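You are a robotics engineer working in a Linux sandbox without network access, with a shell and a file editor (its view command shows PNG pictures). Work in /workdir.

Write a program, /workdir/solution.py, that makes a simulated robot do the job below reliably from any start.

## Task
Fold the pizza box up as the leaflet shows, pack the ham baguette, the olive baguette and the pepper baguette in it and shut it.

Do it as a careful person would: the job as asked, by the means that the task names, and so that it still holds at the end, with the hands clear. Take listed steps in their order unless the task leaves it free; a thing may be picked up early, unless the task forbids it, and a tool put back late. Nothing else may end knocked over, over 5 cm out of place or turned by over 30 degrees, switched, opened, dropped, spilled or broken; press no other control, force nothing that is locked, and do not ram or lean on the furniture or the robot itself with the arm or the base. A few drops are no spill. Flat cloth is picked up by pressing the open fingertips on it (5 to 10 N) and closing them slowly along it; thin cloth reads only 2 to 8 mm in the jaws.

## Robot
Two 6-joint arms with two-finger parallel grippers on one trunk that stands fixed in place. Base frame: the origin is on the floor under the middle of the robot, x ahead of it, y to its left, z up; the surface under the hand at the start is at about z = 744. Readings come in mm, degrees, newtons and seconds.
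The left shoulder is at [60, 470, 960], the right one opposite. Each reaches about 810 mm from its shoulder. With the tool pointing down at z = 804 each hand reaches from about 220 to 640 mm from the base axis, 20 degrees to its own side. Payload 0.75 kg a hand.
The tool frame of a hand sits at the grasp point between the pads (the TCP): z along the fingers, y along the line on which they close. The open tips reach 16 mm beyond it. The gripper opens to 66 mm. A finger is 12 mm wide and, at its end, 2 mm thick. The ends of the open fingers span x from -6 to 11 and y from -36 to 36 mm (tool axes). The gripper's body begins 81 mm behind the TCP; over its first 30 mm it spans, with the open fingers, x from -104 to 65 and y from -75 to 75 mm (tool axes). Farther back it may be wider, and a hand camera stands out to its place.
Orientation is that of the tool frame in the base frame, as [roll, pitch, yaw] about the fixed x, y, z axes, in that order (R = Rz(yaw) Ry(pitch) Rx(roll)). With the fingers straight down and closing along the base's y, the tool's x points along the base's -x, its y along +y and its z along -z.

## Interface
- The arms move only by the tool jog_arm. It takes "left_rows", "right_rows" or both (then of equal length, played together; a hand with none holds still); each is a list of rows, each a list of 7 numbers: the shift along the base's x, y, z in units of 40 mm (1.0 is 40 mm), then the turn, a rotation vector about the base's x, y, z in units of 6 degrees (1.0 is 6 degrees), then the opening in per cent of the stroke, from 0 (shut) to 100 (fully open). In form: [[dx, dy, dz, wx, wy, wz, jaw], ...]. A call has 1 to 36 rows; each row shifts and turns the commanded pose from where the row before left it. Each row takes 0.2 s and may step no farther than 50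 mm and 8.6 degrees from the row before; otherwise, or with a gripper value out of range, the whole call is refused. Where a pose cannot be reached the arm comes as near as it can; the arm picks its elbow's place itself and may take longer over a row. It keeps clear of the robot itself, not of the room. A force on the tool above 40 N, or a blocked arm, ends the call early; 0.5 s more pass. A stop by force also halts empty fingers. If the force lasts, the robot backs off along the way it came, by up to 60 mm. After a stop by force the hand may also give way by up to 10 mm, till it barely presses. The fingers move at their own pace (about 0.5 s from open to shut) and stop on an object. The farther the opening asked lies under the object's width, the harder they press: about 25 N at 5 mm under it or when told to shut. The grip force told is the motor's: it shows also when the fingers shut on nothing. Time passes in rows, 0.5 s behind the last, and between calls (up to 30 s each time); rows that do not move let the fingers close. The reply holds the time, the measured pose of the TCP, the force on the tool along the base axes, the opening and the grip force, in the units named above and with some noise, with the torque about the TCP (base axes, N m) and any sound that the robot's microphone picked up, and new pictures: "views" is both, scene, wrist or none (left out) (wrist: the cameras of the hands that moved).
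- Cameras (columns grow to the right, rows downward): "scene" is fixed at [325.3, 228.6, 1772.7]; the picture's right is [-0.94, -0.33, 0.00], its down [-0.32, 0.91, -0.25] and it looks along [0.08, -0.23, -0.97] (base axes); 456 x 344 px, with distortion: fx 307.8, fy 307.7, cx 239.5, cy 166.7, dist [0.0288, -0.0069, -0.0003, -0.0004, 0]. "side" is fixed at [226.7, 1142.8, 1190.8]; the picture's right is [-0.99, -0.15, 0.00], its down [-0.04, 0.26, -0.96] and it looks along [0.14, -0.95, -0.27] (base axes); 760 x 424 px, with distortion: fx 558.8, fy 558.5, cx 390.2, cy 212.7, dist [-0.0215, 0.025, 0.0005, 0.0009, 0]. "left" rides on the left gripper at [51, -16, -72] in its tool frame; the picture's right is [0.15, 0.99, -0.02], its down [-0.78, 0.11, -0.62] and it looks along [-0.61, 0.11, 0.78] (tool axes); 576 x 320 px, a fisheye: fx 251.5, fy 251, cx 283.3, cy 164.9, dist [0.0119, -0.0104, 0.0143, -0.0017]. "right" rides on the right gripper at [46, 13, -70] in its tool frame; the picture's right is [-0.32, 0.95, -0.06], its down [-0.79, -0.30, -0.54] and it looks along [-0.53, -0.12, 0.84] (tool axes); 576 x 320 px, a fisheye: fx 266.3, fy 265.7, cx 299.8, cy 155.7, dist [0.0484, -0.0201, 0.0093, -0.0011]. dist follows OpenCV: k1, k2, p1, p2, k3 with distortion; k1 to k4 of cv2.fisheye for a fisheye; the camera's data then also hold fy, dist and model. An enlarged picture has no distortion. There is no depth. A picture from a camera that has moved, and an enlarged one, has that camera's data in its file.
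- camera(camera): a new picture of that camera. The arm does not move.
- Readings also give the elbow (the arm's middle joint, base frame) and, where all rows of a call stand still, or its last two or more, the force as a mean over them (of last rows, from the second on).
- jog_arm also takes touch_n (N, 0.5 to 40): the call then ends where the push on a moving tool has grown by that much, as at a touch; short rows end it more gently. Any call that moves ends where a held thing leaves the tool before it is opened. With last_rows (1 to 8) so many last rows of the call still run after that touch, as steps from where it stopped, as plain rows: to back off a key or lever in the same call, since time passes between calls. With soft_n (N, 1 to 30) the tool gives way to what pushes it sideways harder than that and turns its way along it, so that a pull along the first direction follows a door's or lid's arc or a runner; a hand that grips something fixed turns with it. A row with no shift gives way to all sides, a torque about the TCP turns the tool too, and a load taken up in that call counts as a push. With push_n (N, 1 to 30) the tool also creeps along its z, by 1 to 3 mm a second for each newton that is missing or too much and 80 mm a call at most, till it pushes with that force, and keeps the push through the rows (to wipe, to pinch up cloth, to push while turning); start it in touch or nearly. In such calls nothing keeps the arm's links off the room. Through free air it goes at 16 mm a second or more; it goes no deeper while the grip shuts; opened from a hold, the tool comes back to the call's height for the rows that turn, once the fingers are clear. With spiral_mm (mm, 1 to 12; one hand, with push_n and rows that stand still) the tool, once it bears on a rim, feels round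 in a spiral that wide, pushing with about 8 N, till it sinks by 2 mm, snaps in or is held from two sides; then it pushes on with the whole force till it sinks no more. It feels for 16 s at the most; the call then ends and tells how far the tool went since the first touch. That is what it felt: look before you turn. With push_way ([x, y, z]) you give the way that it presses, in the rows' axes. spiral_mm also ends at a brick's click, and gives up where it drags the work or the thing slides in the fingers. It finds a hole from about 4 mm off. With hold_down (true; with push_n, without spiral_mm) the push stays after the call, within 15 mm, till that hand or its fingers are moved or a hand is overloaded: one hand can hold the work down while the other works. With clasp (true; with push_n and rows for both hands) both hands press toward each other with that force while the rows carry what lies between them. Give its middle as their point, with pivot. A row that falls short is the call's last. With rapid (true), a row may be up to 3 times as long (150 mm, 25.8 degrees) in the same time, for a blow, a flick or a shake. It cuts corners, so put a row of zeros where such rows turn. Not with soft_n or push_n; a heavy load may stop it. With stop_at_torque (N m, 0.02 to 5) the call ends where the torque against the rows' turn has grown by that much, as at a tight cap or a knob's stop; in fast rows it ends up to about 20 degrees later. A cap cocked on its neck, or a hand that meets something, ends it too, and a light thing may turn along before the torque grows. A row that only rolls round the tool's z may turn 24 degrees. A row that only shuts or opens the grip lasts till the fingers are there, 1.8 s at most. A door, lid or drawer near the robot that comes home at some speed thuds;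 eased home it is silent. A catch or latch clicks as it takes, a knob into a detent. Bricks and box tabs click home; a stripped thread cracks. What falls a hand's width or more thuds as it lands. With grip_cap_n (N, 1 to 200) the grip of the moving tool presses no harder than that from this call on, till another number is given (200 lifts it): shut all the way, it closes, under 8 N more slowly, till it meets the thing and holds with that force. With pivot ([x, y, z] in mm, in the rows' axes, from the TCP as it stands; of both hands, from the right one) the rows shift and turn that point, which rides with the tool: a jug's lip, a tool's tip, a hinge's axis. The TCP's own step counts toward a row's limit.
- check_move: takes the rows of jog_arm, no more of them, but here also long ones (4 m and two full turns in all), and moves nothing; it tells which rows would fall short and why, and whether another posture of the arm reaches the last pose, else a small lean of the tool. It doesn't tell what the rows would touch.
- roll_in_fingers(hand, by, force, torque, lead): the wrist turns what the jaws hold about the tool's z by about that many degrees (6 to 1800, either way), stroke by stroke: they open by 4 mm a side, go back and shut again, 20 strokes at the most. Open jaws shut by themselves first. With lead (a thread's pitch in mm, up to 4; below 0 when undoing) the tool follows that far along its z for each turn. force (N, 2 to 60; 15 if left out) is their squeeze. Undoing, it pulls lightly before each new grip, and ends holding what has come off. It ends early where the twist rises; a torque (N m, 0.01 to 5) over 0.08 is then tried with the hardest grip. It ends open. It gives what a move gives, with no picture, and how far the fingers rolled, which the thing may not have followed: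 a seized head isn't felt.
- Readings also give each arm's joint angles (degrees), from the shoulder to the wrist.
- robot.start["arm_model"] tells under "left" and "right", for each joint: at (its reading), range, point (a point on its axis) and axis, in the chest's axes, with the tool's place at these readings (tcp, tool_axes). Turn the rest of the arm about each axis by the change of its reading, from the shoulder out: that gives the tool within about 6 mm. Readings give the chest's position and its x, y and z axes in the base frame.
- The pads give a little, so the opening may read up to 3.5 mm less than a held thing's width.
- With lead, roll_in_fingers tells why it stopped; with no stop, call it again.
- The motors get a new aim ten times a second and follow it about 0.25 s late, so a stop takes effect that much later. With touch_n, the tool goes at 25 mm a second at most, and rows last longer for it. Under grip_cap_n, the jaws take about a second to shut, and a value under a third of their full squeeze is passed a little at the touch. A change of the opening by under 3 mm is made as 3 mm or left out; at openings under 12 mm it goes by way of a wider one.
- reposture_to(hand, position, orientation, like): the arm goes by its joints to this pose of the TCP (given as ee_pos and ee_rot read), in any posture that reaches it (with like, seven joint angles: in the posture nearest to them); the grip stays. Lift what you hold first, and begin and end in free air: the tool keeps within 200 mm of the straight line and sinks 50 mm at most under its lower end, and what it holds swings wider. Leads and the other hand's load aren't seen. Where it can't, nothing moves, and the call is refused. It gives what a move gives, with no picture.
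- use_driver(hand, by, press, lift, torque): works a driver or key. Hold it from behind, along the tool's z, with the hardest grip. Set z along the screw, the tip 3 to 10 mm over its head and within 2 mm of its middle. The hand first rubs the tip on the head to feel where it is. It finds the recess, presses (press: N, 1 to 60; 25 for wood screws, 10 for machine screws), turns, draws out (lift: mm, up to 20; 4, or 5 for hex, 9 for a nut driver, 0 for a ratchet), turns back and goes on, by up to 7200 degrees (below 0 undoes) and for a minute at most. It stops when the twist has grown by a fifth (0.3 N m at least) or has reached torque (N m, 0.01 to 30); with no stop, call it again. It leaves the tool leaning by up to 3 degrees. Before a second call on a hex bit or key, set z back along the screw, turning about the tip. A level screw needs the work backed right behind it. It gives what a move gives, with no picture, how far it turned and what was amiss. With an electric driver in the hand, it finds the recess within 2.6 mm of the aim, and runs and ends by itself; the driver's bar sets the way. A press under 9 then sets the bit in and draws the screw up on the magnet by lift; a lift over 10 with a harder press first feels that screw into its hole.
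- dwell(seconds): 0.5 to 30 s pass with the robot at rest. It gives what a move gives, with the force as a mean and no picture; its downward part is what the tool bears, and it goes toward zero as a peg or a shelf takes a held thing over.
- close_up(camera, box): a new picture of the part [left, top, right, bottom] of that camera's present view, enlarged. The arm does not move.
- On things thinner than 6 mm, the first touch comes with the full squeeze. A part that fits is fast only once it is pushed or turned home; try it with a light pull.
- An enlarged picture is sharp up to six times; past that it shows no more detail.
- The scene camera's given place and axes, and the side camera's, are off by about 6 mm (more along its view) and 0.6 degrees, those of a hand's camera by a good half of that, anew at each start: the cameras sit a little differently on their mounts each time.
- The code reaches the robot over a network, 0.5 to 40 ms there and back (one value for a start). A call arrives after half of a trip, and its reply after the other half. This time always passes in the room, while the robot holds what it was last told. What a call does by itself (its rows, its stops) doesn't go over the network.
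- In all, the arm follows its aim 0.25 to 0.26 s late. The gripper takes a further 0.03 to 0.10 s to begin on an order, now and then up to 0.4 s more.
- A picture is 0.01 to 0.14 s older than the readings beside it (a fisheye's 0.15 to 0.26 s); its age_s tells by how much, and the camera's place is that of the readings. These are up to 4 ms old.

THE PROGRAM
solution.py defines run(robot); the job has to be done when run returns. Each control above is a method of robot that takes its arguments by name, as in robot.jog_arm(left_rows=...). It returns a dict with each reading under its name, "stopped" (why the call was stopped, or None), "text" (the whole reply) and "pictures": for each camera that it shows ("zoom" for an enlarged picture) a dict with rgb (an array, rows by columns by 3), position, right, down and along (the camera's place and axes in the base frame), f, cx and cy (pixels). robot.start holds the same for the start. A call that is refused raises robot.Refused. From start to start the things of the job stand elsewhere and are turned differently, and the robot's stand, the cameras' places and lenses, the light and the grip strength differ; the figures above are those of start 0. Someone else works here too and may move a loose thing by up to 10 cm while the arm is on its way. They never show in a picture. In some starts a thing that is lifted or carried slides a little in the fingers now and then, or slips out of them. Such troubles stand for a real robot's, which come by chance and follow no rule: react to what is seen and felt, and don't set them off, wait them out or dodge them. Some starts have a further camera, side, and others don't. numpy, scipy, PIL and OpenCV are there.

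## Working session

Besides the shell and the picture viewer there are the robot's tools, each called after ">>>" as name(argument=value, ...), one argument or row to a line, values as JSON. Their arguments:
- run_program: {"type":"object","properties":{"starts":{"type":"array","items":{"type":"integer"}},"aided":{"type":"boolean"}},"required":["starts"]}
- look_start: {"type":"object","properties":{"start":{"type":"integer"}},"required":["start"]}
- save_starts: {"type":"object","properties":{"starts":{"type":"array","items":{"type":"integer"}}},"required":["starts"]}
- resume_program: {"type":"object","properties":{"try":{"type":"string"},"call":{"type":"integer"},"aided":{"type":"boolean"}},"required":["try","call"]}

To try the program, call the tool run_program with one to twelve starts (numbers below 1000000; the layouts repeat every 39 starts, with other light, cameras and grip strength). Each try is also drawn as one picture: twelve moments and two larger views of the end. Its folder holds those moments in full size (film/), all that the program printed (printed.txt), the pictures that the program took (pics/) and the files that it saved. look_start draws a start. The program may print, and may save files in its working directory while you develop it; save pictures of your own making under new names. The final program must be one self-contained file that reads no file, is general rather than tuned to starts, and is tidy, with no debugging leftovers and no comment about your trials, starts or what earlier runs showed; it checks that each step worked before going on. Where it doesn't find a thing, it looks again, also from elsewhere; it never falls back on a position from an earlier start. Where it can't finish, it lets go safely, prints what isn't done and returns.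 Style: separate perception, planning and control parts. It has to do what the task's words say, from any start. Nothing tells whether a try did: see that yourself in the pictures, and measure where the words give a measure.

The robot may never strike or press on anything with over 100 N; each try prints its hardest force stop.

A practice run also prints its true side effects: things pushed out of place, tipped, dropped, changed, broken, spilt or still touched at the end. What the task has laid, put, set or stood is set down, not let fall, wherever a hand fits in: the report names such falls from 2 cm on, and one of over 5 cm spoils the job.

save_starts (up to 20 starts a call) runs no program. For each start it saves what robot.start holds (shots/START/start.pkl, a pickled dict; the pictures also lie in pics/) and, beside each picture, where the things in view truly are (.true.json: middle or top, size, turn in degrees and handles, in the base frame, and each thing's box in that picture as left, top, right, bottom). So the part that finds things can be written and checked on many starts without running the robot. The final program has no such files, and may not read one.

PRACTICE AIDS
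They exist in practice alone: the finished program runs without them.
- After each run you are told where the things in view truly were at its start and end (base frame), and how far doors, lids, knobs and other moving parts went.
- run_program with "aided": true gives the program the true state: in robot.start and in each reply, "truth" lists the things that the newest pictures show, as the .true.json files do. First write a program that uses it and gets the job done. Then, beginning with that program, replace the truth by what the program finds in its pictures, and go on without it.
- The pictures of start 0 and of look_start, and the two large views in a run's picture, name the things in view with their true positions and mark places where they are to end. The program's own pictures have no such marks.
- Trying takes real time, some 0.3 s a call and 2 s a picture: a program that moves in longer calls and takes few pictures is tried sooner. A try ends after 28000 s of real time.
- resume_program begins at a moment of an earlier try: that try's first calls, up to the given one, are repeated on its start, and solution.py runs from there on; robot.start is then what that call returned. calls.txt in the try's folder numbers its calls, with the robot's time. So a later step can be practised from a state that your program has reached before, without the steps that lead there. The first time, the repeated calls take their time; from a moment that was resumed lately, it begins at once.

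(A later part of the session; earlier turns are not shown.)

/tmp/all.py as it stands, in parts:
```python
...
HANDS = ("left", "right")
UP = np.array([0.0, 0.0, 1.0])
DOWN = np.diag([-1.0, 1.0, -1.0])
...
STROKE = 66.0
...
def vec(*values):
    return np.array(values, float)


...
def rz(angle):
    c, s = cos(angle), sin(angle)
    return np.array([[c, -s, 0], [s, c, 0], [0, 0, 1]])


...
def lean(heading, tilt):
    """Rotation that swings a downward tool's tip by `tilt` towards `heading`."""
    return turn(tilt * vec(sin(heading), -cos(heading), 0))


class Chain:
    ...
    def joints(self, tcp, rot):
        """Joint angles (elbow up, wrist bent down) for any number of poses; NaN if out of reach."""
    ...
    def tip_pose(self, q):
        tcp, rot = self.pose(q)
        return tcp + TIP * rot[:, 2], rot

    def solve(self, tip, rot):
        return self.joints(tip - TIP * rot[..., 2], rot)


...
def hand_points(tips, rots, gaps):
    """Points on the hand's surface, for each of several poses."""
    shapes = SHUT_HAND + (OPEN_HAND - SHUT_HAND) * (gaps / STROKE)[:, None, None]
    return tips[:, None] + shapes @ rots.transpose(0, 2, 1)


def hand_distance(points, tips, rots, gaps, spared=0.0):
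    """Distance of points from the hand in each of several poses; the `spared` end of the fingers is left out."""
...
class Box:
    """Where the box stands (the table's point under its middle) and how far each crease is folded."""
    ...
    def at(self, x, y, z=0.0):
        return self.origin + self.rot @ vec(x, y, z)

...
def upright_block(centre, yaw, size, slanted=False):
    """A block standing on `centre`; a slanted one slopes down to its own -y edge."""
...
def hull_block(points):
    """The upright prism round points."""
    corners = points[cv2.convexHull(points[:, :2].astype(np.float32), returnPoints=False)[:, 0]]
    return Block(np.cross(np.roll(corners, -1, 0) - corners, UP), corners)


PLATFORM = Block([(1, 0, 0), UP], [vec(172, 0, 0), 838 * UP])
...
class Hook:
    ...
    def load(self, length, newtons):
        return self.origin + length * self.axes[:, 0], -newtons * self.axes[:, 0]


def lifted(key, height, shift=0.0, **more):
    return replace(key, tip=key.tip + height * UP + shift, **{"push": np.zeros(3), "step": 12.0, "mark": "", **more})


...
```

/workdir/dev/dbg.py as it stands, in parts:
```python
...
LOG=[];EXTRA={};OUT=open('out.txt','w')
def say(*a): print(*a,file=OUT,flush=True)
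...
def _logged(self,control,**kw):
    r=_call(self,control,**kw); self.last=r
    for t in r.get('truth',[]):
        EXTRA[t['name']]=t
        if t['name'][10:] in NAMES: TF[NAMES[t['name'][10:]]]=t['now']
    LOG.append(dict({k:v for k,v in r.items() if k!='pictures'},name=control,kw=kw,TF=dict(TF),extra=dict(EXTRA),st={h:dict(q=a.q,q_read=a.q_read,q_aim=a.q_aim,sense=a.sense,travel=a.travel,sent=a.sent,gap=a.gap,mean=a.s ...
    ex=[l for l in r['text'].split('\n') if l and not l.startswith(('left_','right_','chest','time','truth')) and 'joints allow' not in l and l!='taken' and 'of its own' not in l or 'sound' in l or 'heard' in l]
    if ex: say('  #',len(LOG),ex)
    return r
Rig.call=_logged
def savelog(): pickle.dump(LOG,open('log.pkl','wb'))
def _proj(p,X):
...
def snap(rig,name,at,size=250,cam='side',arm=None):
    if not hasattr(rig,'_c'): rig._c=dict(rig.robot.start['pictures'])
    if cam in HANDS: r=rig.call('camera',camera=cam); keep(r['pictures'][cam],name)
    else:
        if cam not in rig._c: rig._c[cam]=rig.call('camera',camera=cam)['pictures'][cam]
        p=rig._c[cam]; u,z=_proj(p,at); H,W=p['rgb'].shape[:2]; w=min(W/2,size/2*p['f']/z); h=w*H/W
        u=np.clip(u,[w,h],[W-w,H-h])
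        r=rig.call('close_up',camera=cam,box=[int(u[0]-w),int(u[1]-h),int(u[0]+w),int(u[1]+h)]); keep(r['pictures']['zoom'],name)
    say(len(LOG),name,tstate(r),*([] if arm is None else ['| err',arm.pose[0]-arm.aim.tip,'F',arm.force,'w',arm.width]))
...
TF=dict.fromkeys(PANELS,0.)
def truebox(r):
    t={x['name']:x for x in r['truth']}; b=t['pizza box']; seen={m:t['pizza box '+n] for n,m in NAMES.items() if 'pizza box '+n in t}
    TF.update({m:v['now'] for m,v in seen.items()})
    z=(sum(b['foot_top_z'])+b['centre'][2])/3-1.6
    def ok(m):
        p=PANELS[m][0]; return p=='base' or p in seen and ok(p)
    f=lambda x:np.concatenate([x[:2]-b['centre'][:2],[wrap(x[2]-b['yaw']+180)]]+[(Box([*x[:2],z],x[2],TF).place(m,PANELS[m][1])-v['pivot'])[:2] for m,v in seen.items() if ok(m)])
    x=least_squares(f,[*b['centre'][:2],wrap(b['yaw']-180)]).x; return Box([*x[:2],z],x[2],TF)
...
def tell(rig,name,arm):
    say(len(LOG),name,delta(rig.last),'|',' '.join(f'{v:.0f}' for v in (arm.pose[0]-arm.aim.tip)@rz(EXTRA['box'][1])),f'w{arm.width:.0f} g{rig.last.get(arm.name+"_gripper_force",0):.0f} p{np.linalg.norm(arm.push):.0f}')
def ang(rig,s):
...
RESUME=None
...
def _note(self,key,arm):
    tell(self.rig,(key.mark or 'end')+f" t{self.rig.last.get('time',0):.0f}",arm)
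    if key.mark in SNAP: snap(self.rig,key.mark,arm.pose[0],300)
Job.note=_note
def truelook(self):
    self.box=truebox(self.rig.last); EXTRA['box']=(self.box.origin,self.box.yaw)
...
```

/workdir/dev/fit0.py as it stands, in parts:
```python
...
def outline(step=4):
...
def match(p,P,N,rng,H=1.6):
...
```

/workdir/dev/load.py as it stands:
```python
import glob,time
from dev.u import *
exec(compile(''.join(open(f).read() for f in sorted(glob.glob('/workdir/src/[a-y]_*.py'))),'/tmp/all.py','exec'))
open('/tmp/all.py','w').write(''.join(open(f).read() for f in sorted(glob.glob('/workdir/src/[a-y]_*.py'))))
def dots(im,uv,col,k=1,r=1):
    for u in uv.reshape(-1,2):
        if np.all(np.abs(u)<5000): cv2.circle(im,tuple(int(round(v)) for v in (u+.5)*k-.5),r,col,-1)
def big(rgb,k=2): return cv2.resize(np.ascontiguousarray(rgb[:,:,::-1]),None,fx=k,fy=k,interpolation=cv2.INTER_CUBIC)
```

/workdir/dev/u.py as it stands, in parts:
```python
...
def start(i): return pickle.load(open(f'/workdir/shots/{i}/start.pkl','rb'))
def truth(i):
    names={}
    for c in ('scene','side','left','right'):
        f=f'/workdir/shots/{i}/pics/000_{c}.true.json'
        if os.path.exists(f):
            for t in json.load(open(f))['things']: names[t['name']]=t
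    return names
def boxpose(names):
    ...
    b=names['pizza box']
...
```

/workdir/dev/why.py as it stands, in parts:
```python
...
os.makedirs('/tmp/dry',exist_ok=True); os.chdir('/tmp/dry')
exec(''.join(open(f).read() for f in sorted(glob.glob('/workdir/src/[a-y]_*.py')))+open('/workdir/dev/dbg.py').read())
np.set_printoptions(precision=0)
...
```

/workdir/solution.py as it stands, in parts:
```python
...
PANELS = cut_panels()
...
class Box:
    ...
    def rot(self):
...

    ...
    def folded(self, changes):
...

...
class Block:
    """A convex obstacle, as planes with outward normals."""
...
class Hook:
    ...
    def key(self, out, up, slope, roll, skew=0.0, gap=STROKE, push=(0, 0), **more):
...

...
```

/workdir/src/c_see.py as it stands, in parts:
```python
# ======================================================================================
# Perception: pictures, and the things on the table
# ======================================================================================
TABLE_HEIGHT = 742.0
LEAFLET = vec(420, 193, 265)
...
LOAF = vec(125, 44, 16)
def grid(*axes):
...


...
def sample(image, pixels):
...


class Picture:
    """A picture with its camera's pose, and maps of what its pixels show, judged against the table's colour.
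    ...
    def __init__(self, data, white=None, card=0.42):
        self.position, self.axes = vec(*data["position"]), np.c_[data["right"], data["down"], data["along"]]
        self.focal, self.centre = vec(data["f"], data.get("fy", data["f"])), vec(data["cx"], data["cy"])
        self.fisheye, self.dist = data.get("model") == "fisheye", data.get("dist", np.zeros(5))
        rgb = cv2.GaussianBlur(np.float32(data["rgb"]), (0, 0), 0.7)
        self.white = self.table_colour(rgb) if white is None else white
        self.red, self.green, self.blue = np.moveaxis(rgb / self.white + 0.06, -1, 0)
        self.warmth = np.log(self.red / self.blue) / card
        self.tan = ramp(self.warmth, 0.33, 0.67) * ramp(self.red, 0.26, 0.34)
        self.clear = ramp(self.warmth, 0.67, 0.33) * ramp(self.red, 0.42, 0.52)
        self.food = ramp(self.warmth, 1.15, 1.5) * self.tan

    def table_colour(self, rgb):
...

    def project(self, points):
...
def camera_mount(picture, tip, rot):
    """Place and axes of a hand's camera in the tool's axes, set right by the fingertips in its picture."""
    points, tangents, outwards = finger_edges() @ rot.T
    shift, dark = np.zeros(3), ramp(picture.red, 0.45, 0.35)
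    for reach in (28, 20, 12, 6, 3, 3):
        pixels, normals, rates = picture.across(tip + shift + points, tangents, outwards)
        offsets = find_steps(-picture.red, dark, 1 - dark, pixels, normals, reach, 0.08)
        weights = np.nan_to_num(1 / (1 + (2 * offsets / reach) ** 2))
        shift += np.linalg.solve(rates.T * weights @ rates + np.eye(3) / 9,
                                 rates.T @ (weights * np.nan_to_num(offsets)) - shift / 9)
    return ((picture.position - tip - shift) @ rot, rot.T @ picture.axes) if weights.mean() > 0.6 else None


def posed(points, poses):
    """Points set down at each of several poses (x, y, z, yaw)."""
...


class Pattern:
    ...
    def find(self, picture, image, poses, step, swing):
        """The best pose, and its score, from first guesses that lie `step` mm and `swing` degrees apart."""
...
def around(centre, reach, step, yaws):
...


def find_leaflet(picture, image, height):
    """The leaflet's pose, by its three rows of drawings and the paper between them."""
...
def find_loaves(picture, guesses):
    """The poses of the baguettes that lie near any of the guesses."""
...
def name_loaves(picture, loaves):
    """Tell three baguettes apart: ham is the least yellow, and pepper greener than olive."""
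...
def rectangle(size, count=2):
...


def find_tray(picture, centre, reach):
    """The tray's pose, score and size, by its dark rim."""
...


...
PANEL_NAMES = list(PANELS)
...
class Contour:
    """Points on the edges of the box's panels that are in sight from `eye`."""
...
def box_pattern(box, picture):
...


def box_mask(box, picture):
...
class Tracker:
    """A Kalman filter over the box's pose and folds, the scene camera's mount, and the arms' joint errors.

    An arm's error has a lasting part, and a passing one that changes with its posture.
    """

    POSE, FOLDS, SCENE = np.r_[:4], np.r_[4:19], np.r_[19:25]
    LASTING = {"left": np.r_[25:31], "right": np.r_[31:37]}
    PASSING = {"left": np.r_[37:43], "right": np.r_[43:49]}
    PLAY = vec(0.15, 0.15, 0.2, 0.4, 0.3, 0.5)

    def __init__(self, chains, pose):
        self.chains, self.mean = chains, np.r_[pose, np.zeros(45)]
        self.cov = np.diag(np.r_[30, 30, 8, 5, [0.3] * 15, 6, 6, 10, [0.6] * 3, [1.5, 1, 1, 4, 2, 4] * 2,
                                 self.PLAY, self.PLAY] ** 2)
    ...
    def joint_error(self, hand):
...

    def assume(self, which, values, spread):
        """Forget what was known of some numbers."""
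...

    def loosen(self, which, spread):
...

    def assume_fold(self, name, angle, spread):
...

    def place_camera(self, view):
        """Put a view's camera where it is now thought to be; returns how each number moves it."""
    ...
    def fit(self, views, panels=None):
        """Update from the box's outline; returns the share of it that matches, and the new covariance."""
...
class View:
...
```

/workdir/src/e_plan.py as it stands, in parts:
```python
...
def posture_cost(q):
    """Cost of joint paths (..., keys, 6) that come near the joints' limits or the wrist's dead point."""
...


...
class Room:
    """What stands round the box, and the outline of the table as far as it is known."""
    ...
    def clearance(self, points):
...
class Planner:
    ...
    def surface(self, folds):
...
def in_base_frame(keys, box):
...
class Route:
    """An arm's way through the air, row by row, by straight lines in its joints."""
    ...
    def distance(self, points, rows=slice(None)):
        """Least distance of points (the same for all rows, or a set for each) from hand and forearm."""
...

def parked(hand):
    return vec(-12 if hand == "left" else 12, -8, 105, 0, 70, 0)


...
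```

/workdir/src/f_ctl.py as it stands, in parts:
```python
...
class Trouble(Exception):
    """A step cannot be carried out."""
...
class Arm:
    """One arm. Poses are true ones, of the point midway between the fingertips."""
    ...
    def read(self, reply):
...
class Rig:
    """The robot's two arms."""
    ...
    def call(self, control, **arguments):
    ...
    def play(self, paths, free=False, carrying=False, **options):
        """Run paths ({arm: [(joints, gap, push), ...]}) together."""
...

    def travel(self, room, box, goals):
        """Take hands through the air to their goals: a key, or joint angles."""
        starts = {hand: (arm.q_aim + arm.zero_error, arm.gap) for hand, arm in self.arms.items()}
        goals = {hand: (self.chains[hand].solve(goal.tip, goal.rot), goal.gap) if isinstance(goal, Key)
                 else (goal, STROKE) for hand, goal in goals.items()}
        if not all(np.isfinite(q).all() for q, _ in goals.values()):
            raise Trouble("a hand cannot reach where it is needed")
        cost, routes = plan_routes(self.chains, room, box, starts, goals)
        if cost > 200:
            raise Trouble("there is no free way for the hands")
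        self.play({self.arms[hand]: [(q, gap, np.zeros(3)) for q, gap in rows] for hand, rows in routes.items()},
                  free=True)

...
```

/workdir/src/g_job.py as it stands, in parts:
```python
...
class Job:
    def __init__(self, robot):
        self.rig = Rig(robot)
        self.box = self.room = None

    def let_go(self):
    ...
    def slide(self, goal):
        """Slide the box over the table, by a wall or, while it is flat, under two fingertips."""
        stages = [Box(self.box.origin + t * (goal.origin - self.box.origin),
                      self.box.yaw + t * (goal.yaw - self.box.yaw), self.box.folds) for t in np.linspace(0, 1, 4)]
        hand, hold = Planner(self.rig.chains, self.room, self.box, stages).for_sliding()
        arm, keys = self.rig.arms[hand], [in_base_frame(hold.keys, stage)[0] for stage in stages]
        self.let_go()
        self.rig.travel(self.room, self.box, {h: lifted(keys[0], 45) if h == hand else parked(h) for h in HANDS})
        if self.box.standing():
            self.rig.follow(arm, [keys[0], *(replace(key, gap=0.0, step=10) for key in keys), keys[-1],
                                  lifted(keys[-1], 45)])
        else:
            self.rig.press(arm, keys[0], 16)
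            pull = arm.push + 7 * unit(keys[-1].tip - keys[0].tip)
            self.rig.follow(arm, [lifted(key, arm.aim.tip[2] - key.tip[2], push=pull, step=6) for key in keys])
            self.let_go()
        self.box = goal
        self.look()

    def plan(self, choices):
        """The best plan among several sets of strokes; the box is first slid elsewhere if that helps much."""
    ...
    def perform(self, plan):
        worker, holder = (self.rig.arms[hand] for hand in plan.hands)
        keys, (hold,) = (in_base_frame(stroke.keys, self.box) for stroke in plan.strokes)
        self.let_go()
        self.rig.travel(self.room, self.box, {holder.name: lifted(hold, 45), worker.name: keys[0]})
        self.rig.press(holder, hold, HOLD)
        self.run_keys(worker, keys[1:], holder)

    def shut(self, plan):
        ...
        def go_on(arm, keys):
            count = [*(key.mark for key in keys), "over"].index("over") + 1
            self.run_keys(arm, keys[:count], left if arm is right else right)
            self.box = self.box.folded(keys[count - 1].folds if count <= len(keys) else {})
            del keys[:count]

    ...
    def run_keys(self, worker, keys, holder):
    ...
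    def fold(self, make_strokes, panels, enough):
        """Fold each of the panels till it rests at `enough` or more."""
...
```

```bash
cd /workdir && cat >> src/c_see.py <<'EOF'


class Eyes:
    """Takes pictures, and keeps what has been learnt of each camera's colours and mount."""

    def __init__(self, rig):
        self.rig, self.tracker = rig, None
        self.colours, self.mounts = {}, {}
        self.overview = self.view("scene", rig.robot.start["pictures"]["scene"]).picture

    def view(self, camera, data):
        picture = Picture(data, *self.colours.get(camera, ()))
        self.colours[camera] = picture.white, picture.card
        view = View(camera, picture, (picture.position, picture.axes))
        if camera in HANDS:
            arm = self.rig.arms[camera]
            mount, sure = self.mounts.get(camera) or camera_mount(picture, *arm.chain.tip_pose(arm.q_read))
            self.mounts[camera] = sure and (mount, sure)
            view = View(camera, picture, mount, arm.q_read)
        if self.tracker:
            self.tracker.place_camera(view)
        return view

    def take(self, camera):
        return self.view(camera, self.rig.call("camera", camera=camera)["pictures"][camera])

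    def close_up(self, points):
        pixels, size = self.overview.project(points), vec(*self.overview.red.shape[::-1])
        half = size * min((np.ptp(pixels, axis=0) / 2 / size).max() + 0.05, 0.5)
        middle = np.clip((pixels.min(0) + pixels.max(0)) / 2, half, size - half)
        reply = self.rig.call("close_up", camera="scene", box=[int(v) for v in (*middle - half, *middle + half)])
        return self.view("scene", reply["pictures"]["zoom"])

    def learn_colours(self, view):
        """Take the colours of card and table from both sides of the blank's outline."""
        picture = view.picture
        contour = Contour(self.tracker.box, picture.position)
        card, table = (sample(picture.warmth, pixels)[sample(shown, pixels) > 0.5] for pixels, shown in (
            (picture.project(contour.points - 12 * contour.outwards), picture.tan),
            (picture.project(contour.points + 12 * contour.outwards), picture.clear)))
        if min(len(card), len(table)) > 30:
            cast = np.exp(np.median(table) * picture.card * vec(0.5, 0, -0.5))
            self.colours[view.camera] = picture.white * cast, picture.card * (np.median(card) - np.median(table))

    def find_box(self, view):
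        """Search the whole table for the box, in the shape that it is thought to have."""
        picture, box = view.picture, self.tracker.box if self.tracker else Box(vec(400, 0, TABLE_HEIGHT), 0)
        guesses = grid(range(180, 680, 16), range(-480, 400, 16), box.origin[2:], box.yaw + np.arange(-180, 180, 6))
        pose, score = box_pattern(box, picture).find(picture, picture.tan - picture.clear, guesses, 16, 6)
        if score > 0.6:
            self.tracker = self.tracker or Tracker(self.rig.chains, pose)
            self.tracker.assume(Tracker.PLACE, pose[Tracker.PLACE], (30, 30, 5))
        return score > 0.6

    def update(self, views):
        """Fit the box to the views; those that it doesn't match are left out. Tells whether any matched."""
        tracker = self.tracker
        for hand in HANDS:
            tracker.assume(tracker.PASSING[hand], 0, tracker.PLAY)
        before = tracker.mean.copy()
        while views:
            matches, cov = tracker.fit(views)
            shares = [(match.sum() + 8) / (len(match) + 8) for match in matches]
            if min(shares) > 0.6:
                if sum(map(sum, matches)) < 30:
                    break
                tracker.cov = cov
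                for hand, arm in self.rig.arms.items():
                    arm.zero_error = tracker.joint_error(hand)
                return True
            tracker.mean = before.copy()
            views = [view for view, share in zip(views, shares) if share > min(shares)]
        tracker.mean = before
        return False

    def find_room(self):
        """The leaflet's pose, the tray's pose and size, and the baguettes' poses by name."""
        box, picture = self.tracker.box, self.take("scene").picture
        height = box.origin[2]
        drawings = (picture.tan - picture.clear - 2 * picture.food) * (1 - box_mask(box, picture))
        leaflet, score = find_leaflet(picture, drawings, height)
        loaves = find_loaves(picture, grid(range(160, 760, 12), range(-600, 600, 12), [height + LOAF[2]], range(0, 180, 15)))
        if score < 0.6 or not loaves:
            return None
        guesses = around(np.mean(loaves, axis=0)[:3], 180, 12, range(0, 180, 15))
        picture = self.close_up(guesses[:, :3]).picture
        loaves = find_loaves(picture, guesses)
        if len(loaves) < 3:
            return None
        tray, _, size = find_tray(picture, np.mean(loaves, axis=0)[:3] - 5 * UP, 48)
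        return leaflet, (tray, size), name_loaves(picture, loaves)
EOF
python3 - <<'EOF'
s=open('/workdir/src/c_see.py').read()
s=s.replace("self.white = self.table_colour(rgb) if white is None else white","self.white, self.card = self.table_colour(rgb) if white is None else white, card")
s=s.replace("POSE, FOLDS, SCENE = np.r_[:4], np.r_[4:19], np.r_[19:25]","POSE, PLACE, FOLDS, SCENE = np.r_[:4], np.r_[0, 1, 3], np.r_[4:19], np.r_[19:25]")
open('/workdir/src/c_see.py','w').write(s)

s=open('/workdir/src/e_plan.py').read()
s=s.replace('''def parked(hand):
    return vec(-12 if hand == "left" else 12, -8, 105, 0, 70, 0)
''','''def parked(hand, outwards=-12):
    return vec(outwards if hand == "left" else -outwards, -8, 105, 0, 70, 0)


def viewpoints(chain, room, box, targets, distances):
    """Joint angles at which a hand, well clear of everything, has one of the targets beyond its fingertips."""
    rots = np.array([lean(heading, tilt) @ rz(twist) @ DOWN
                     for heading, tilt, twist in product(range(0, 360, 45), (12, 36), range(0, 360, 30))])
    sights = rots @ vec(-0.5, 0, 0.87)
    rots, sights = rots[sights[:, 2] < -0.7], sights[sights[:, 2] < -0.7]
    tips = np.concatenate([target - distance * sights for target, distance in product(targets, distances)])
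    rots = np.resize(rots, (len(tips), 3, 3))
    q = chain.solve(tips, rots)
    q, tips, rots = (v[posture_cost(q[:, None]) < 0.5] for v in (q, tips, rots))
    gaps = np.full(len(q), STROKE)
    return q[np.minimum(room.clearance(hand_points(tips, rots, gaps)).min(1),
                        hand_distance(box.surface()[::2], tips, rots, gaps).min(1)) > 45]


def most_varied(postures, first, count):
    """Postures that differ most from each other, in an order that keeps the way short."""
    chosen, tour = [first], [first]
    for _ in range(min(count, len(postures))):
        chosen.append(postures[np.linalg.norm((postures[:, None] - chosen) * (2, 2, 2, 1, 1, 0.3), axis=2).min(1).argmax()])
    while len(chosen) > 1:
        tour.append(chosen.pop(1 + np.abs(chosen[1:] - tour[-1]).max(1).argmin()))
    return tour[1:]
''')
open('/workdir/src/e_plan.py','w').write(s)

s=open('/workdir/src/g_job.py').read()
s=s.replace('''        self.box = self.room = None
''','''        self.eyes = Eyes(self.rig)
        self.room = self.loaves = None
        self.on_table = []

    @property
    def box(self):
        return self.eyes.tracker.box

    def survey(self):
        """Find the blank and the other things, and learn the arms' errors from the blank."""
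        eyes = self.eyes
        first = [eyes.view(hand, self.rig.robot.start["pictures"][hand]) for hand in HANDS]
        self.rig.swing([parked])
        for outwards in (20, 45, 5):
            self.rig.swing([lambda hand: parked(hand, outwards)])
            scene = eyes.take("scene")
            if eyes.find_box(scene) and eyes.update([scene]):
                for view in (scene, *first):
                    if eyes.update([view]):
                        eyes.learn_colours(view)
                if self.find_room():
                    break
        else:
            raise Trouble("the blank, the leaflet and the three baguettes are not all in sight")
        for hand, arm in self.rig.arms.items():
            postures = viewpoints(arm.chain, self.room, self.box, [self.box.at(0, y) for y in (-230, -80, 70)], (90, 170))
            for q in most_varied(postures, arm.q, 5):
                self.rig.travel(self.room, self.box, {h: q if h == hand else parked(h) for h in HANDS})
                eyes.learn_colours(self.look([hand])[-1])

    def find_room(self):
        found = self.eyes.find_room()
        if found:
            leaflet, (tray, size), self.loaves = found
            tray[2] = self.box.origin[2]
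            self.on_table += [self.box.surface(), posed(rectangle(size), tray), posed(rectangle(LEAFLET)[[0, 2]], leaflet)]
            self.room = Room([PLATFORM, upright_block(leaflet[:3], leaflet[3], LEAFLET, slanted=True),
                              upright_block(tray[:3], tray[3], size)], hull_block(np.concatenate(self.on_table)))
        return bool(found)

    def look(self, hands=HANDS):
        self.rig.call("dwell", seconds=0.5)
        views = [self.eyes.close_up(self.box.surface()), *map(self.eyes.take, hands)]
        if not self.eyes.update(views):
            raise Trouble("lost")
        return views
''')
s=s.replace('''        self.box = goal
''','''        self.eyes.tracker.assume(Tracker.PLACE, (*goal.origin[:2], goal.yaw), (10, 10, 4))
''')
s=s.replace('''        self.rig.travel(self.room, self.box, {holder.name: lifted(hold, 45), worker.name: keys[0]})
''','''        self.rig.travel(self.room, self.box, {holder.name: lifted(hold, 45), worker.name: keys[0]})
        self.look()
        keys, (hold,) = (in_base_frame(stroke.keys, self.box) for stroke in plan.strokes)
''')
s=s.replace('''        self.run_keys(worker, keys[1:], holder)
''','''        self.run_keys(worker, keys, holder)
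        self.let_go()
        self.eyes.tracker.loosen(Tracker.PLACE, (3, 3, 1.5))
''')
open('/workdir/src/g_job.py','w').write(s)

s=open('/workdir/src/f_ctl.py').read()
s=s.replace('''    def travel(self, room''','''    def swing(self, postures):
        """Move both arms, high above the table, by their joints."""
        routes = {arm: Route(arm.chain, [arm.q, *(posture(hand) for posture in postures)], (STROKE, STROKE))
                  for hand, arm in self.arms.items()}
        self.play({arm: [(q, STROKE, np.zeros(3)) for q in route.joints] for arm, route in routes.items()}, free=True)

    def travel(self, room''')
open('/workdir/src/f_ctl.py','w').write(s)
EOF
cat > /tmp/t.py <<'EOF'
exec(open('/workdir/dev/load.py').read())
np.set_printoptions(precision=0)
R=pickle.load(open('/workdir/dev/rooms.pkl','rb')); out=[]
for i in range(39):
    s=start(i); t=truth(i); l=t.get('leaflet',R[i]['leaflet']); B=upright_block(vec(*l['centre'][:2],boxpose(t)[0][2]),l['yaw'],LEAFLET,True); o=[i]
    for h in HANDS:
        a=Arm(h,s); r=Route(a.chain,[a.q,parked(h),parked(h,45)],(66,66)); d=B.distance(r.points).min(1); o+=[*a.pose[0],d[0],d.min()]
    out.append(o)
out=np.array(out); print(np.percentile(out,[0,50,100],axis=0)); print(out[out[:,[5,10]].min(1)<70])
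EOF
./py /tmp/t.py
```

```text
[[   0.  265.   41.  954.  210.  169.  275. -336.  933.  124.  124.]
 [  19.  361.  243.  995.  318.  309.  339.  -89. 1011.  348.  260.]
 [  38.  464.  448. 1065.  556.  488.  428.    4. 1055.  535.  391.]]
[]
```

```bash
cd /workdir && python3 - <<'EOF'
s=open('/workdir/src/c_see.py').read()
s=s.replace("    return ((picture.position - tip - shift) @ rot, rot.T @ picture.axes) if weights.mean() > 0.6 else None","    return ((picture.position - tip - shift) @ rot, rot.T @ picture.axes), weights.mean() > 0.6")
s=s.replace('''set right by the fingertips in its picture."""''','''set right by the fingertips; and whether they showed."""''')
open('/workdir/src/c_see.py','w').write(s)
s=open('/workdir/src/g_job.py').read()
s=s.replace('''        self.rig.swing([parked])
        for outwards in (20, 45, 5):
            self.rig.swing([lambda hand: parked(hand, outwards)])
''','''        for outwards in (15, 30, 0):
            self.rig.swing(outwards)
''')
s=s.replace('''            self.box = self.box.folded(keys[count - 1].folds if count <= len(keys) else {})
''','''            for name, angle in keys[:count][-1].folds.items():
                self.eyes.tracker.assume_fold(name, angle, 4)
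''')
open('/workdir/src/g_job.py','w').write(s)
s=open('/workdir/src/f_ctl.py').read()
s=s.replace('''    def swing(self, postures):
        """Move both arms, high above the table, by their joints."""
        routes = {arm: Route(arm.chain, [arm.q, *(posture(hand) for posture in postures)], (STROKE, STROKE))
                  for hand, arm in self.arms.items()}
''','''    def swing(self, outwards):
        """Swing both arms aside, high above the table."""
        routes = {arm: Route(arm.chain, [arm.q, parked(hand, outwards)], (STROKE, STROKE))
                  for hand, arm in self.arms.items()}
''')
open('/workdir/src/f_ctl.py','w').write(s)

s=open('/workdir/dev/dbg.py').read()
s=s[:s.index('def truelook')]
s=s.replace("LOG.append(dict({k:v for k,v in r.items() if k!='pictures'},","LOG.append(dict({k:v for k,v in r.items() if k!='pictures'},job=jobstate(),")
s=s.replace("@rz(EXTRA['box'][1])","@JOB[0].box.rot")
s+='''
JOB=[]
def jobstate():
    if not JOB: return None
    j=JOB[0]; e=j.eyes; t=e.tracker
    return pickle.dumps(dict(colours=e.colours,mounts=e.mounts,tr=t and (t.mean,t.cov),room=j.room and [vars(b) for b in (*j.room.blocks,j.room.table)],clicks=j.rig.clicks,rest={k:v for k,v in vars(j).items() if k not in('rig','eyes','room')}))
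def mkblock(d):
    b=Block.__new__(Block); vars(b).update(d); return b
_ji=Job.__init__
def _ji2(self,robot):
    if RESUME: robot.start['pictures']=RESUME['cams']
    _ji(self,robot); JOB.append(self); EXTRA.update({t['name']:t for t in robot.start.get('truth',[])})
    if RESUME:
        s=pickle.loads(RESUME['job']); e=self.eyes; e.colours,e.mounts=s['colours'],s['mounts']; e.tracker=Tracker(self.rig.chains,np.zeros(4)); e.tracker.mean,e.tracker.cov=s['tr']
        bl=[mkblock(d) for d in s['room']]; self.room=Room(bl[:-1],bl[-1]); vars(self).update(s['rest']); self.rig.clicks=s['clicks']
    else: pickle.dump(robot.start,open('start.pkl','wb'))
Job.__init__=_ji2
VIEWS=open('views.pkl','wb')
_view=Eyes.view
def _view2(self,camera,data):
    v=_view(self,camera,data); v.raw=dict(data,rgb=cv2.imencode('.png',data['rgb'])[1]); v.colours=self.colours[camera]; return v
Eyes.view=_view2
def record(eyes,views,**more):
    t=eyes.tracker
    pickle.dump(dict(n=len(LOG),mean=t.mean.copy(),cov=t.cov.copy(),TF=dict(TF),extra=dict(EXTRA),views=[(v.camera,v.raw,v.colours,v.mount,v.joints) for v in views],**more),VIEWS); VIEWS.flush()
_fit=Tracker.fit
def _fit2(self,views,*a,**k):
    r=_fit(self,views,*a,**k); self.told=' '.join(f'{v.camera[0]}{m.sum()}/{len(m)}' for v,m in zip(views,r[0])); return r
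Tracker.fit=_fit2
def versus(job):
    if 'pizza box' not in {t['name'] for t in job.rig.last.get('truth',[])}: return ''
    tb=truebox(job.rig.last); b=job.box
    return 'd '+' '.join(f'{v:.0f}' for v in (*(b.origin-tb.origin),b.yaw-tb.yaw))+' '+' '.join(f'{n}:{b.folds[n]:.0f}/{TF[n]:.0f}' for n in PANELS if abs(b.folds[n]-TF[n])>3)
'''
open('/workdir/dev/dbg.py','w').write(s)
EOF
cat > dev/res.py <<'EOF'
# emits the state of run RUN after call N as source, for resume_program (job state: as it was when call N+1 returned)
import sys,pickle,glob,base64,zlib,os
run,n=sys.argv[1].split(':'); n=int(n); d=glob.glob(f'/workdir/runs/{run}*')[0]; L=pickle.load(open(d+'/log.pkl','rb')); e=L[n-1]; nx=L[min(n,len(L)-1)]
st=d.split('start')[1].split('_')[0]; s=pickle.load(open(sorted(glob.glob(f'/workdir/runs/*start{st}/start.pkl')+glob.glob(f'/workdir/runs/*start{st}_*/start.pkl'))[-1],'rb'))
for h in e['st']: e['st'][h]['zero']=nx['st'][h]['zero']
print("RESUME=pickle.loads(__import__('zlib').decompress(__import__('base64').b64decode(%r)))"%base64.b64encode(zlib.compress(pickle.dumps(dict(n=n,st=e['st'],job=nx['job'],extra=e.get('extra'),TF=e.get('TF',{}),arm_model=s['arm_model'],cams={k:dict(v,rgb=v['rgb']*0+99) for k,v in s['pictures'].items() if k in('scene','side')})))))
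EOF
sed -i "s/^def savelog(): pickle.dump(LOG,/def savelog(): LOG.append(dict(LOG[-1],job=jobstate(),st={h:dict(LOG[-1]['st'][h],zero=a.zero_error) for h,a in JOB[0].rig.arms.items()})); pickle.dump(LOG,/" dev/dbg.py
cat > dev/e19.py <<'EOF'
_up=Eyes.update
def _up2(self,views):
    for n in PANEL_NAMES[1:]:
        if abs(self.tracker.box.folds[n]-TF[n])>2: self.tracker.assume_fold(n,TF[n],1.5)
    record(self,views); ok=_up(self,views); say(len(LOG),'see',ok,self.tracker.told,versus(JOB[0])); return ok
Eyes.update=_up2
Job.note=lambda self,key,arm: key.mark in('caught','crease','set','tabs') and _note(self,key,arm)
def run(robot):
    job=Job(robot)
    try:
        job.survey(); say([job.eyes.tracker.mean[Tracker.LASTING[h]] for h in HANDS],job.eyes.colours)
        say({n:(p[[0,1]]-EXTRA[n+' baguette']['centre'][:2]) for n,p in job.loaves.items()})
        job.fold(side_strokes,('near','far'),65)
        job.fold(ear_strokes,('near front ear','far front ear'),55)
        job.fold(front_strokes,('front',),30)
        job.fold(roll_strokes,('inner',),80)
        job.fold(ear_strokes,('near back ear','far back ear'),80)
        job.fold(back_strokes,('back',),25)
        job.fold(wing_strokes,('near wing','far wing'),45)
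        job.fold(pinch_strokes,('near wing','far wing'),84)
        job.fold(flap_strokes,('flap',),40)
    except Trouble as e: say('TROUBLE',e)
    finally: savelog()
EOF
cat > dev/dry.py <<'EOF'
# kinematic dry run of solution.py with perception stubbed: catches reach errors and typos
import sys,os,pickle,numpy as np,time
from dev.u import start,truth,boxpose
n=int(sys.argv[1]) if len(sys.argv)>1 else 12
os.makedirs(f'/tmp/dry/{n}',exist_ok=True); src=open(os.environ.get('SOL','/workdir/solution.py')).read(); os.chdir(f'/tmp/dry/{n}')
exec(compile(src,'/workdir/solution.py','exec'))
T=[0]; TR=truth(n%39)
for k,v in pickle.load(open('/workdir/dev/rooms.pkl','rb'))[n%39].items(): TR.setdefault(k,v)
O,A=boxpose(TR); O=O-1.6*UP
class Fake:
    def __init__(s): s.start=start(n%39)
    def __getattr__(s,k):
        def f(**kw):
            T[0]+=kw.get('seconds',0)+(k=='jog_arm')*(.5+.2*len(kw.get('left_rows',kw.get('right_rows',[]))))
            return dict(text='',time=T[0],stopped=None,pictures=dict(PICS,zoom=PICS['scene']))
        return f
PICS=start(n%39)['pictures']
_play=Rig.play
def play(self,paths,**kw):
    kw.pop('free',None); _play(self,paths,**kw)
    for a in paths: a.q_read=a.q_aim.copy(); a.width=a.gap
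Rig.play=play
MAX={}
_rk=Job.run_keys
def rk(self,w,keys,*a):
    _rk(self,w,keys,*a)
    for k in keys:
        for p,v in k.folds.items(): MAX[p]=max(MAX.get(p,0),v)
    TF.update({p:90 if p in('front','rim','inner') and 'inner' in MAX else 35 if p=='back' else -1 if p=='lid' else .57*v for p,v in MAX.items()})
    if 'inner' in MAX: TF.update({p:89 for p in('far','near','far front ear','near front ear')})
Job.run_keys=rk; Job.note=lambda *a:None
def upd(self,views,*a,**k):
    for p in PANEL_NAMES[1:]: self.tracker.assume_fold(p,TF[p],1)
    return True
def fb(self,view):
    self.tracker=self.tracker or Tracker(self.rig.chains,[*O,np.degrees(A)]); return True
P4=lambda k,z:vec(*TR[k]['centre'][:2],O[2]+z,TR[k]['yaw'])
Eyes.update=upd; Eyes.find_box=fb; Eyes.learn_colours=lambda *a:None; Eyes.take=Eyes.close_up=lambda s,*a:s.rig.call('camera') and None
Eyes.find_room=lambda s:(P4('leaflet',0),(P4('baking tray',0),vec(*TR['baking tray']['size'][:2],28)),{k:P4(k+' baguette',16) for k in('ham','olive','pepper')})
def snap(*a,**k): pass
def savelog(): pass
def jobstate(): pass
if os.path.exists('/workdir/dev/dry_more.py'): exec(open('/workdir/dev/dry_more.py').read())
try: run(Fake())
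finally: print(open('out.txt').read(),end='')
print('dry end',n,len(LOG),'calls',round(T[0]),'s; cpu',round(time.process_time()))
EOF
./mk dev/e19.py && T=30 ./dry
```

```text
[array([0., 0., 0., 0., 0., 0.]), array([0., 0., 0., 0., 0., 0.])] {'scene': (array([143.5, 144.8, 135.9], dtype=float32), 0.42), 'left': (array([195. , 189.8, 173.3], dtype=float32), 0.42), 'right': (array([182.2, 187.7, 179.1], dtype=float32), 0.42)}
Traceback (most recent call last):
  File "/workdir/dev/dry.py", line 44, in <module>
    try: run(Fake())
  File "/workdir/solution.py", line 1864, in run
    say({n:(p[[0,1]]-EXTRA[n+' baguette']['centre'][:2]) for n,p in job.loaves.items()})
KeyError: 'ham baguette'
```

```bash
cd /workdir && sed -i "s/^O,A=boxpose(TR); /EXTRA.update(TR); O,A=boxpose(TR); /" dev/dry.py && sed -i "s/for n,p in job.loaves.items()})/for n,p in job.loaves.items() if n+' baguette' in EXTRA})/" dev/e19.py && ./mk dev/e19.py && T=30 ./dry | tail -22; cat > dryall <<'EOF'
#!/bin/bash
# dry runs on many layouts, two at a time
cd /workdir; cp solution.py /tmp/sol_dry.py; mkdir -p /tmp/dry
echo ${@:-$(seq 0 38)} | tr ' ' '\n' | SOL=/tmp/sol_dry.py OMP_NUM_THREADS=1 OPENBLAS_NUM_THREADS=1 PYTHONPATH=/workdir xargs -P2 -I{} sh -c 'python3 dev/dry.py {} > /tmp/dry/{}.txt 2>&1'
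for i in ${@:-$(seq 0 38)}; do echo "$i: $(grep '^ plan' /tmp/dry/$i.txt | grep -v 'P=1 ' | awk '{for(k=1;k<=NF;k++) if($k~/^P=/){printf "%s:%s ",$(k-1),$(k+2)}}')| $(grep -h 'TROUBLE\|Error\|Not done' /tmp/dry/$i.txt | tail -1) $(tail -1 /tmp/dry/$i.txt | cut -d' ' -f6-)"; done
EOF
chmod +x dryall
```

```text
 plan far front ear P=1 0.0s None
 plan far front ear P=469 2.0s 1.6 [368. -77.] -6 left sc0.1 [ 94. 125.] hold [  0. -66.] [-0.1  0.4]
 plan far front ear P=1 0.3s 0.2 [368. -77.] -6 left sc0.1 [ 94. 125.] hold [  0. -66.] [-0.1  0.5]
 plan front P=1 0.4s 0.0 [368. -77.] -6 left sc0.0 [ 16. 174.] hold [ 25. -66.] [0. 0.]
 plan front P=1 0.3s 0.0 [368. -77.] -6 left sc0.0 [-15. 195.] hold [-25. -66.] [-0.1  0.7]
 plan near back ear P=1 0.2s 7.1 [368. -77.] -6 right sc0.0 [ -94. -125.] hold [25. 33.] [-0.  -0.3]
 plan far back ear P=1 0.2s 3.1 [368. -77.] -6 right sc0.1 [  94. -125.] hold [ 0. 66.] [ 0.7 -0.1]
 plan near back ear P=709 4.5s 4.3 [368.  23.] 3 right sc0.0 [ -94. -125.] hold [50.  0.] [0. 0.]
 plan far back ear P=709 3.4s 3.1 [368. -77.] -6 right sc0.1 [  94. -125.] hold [ 0. 66.] [ 0.7 -0.1]
 plan near back ear P=1 0.2s 7.1 [368. -77.] -6 right sc0.0 [ -94. -125.] hold [25. 33.] [-0.  -0.3]
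 plan near back ear P=709 4.3s 4.3 [368.  23.] 3 right sc0.0 [ -94. -125.] hold [50.  0.] [0. 0.]
 plan near back ear P=1 0.7s 2.5 [368.  23.] 3 right sc0.0 [ -94. -125.] hold [50.  0.] [0. 0.]
 plan lid P=1 0.3s 1.6 [368.  23.] 3 right sc0.0 [ -34. -343.] hold [-25.   0.] [-0.1 -0.5]
 plan near wing P=1 0.3s 3.1 [368.  23.] 3 right sc1.5 [-114. -251.] hold [-50.   0.] [0. 0.]
 plan far wing P=1 0.3s 1.2 [368.  23.] 3 right sc1.0 [ 114. -251.] hold [-50.   0.] [0. 0.]
 plan near wing P=1 0.3s 3.1 [368.  23.] 3 right sc1.5 [-114. -251.] hold [-50.   0.] [0. 0.]
 plan near wing P=657 1.4s 2.7 [368.  23.] 12 right sc1.0 [-114. -251.] hold [-50.   0.] [0. 0.]
 plan near wing P=1 0.3s 1.5 [368.  23.] 3 right sc0.0 [ -97. -257.] hold [-25. -66.] [-0.1 -0.5]
 plan far wing P=1 0.3s 2.2 [368.  23.] 3 right sc0.0 [  94. -256.] hold [-25. -66.] [-0.1 -0.5]
 plan far wing P=1 0.3s 2.2 [368.  23.] 3 right sc0.0 [  94. -256.] hold [-25. -66.] [-0.1 -0.5]
 plan lid P=1 0.3s 0.0 [368.  23.] 3 right sc0.0 [ -30. -296.] hold [-50.   0.] [0. 0.]
dry end 12 326 calls 501 s; cpu 36
```

```bash
cd /workdir && (./dryall > /tmp/dryall.txt 2>&1 &)
```

```text
(no output)
```

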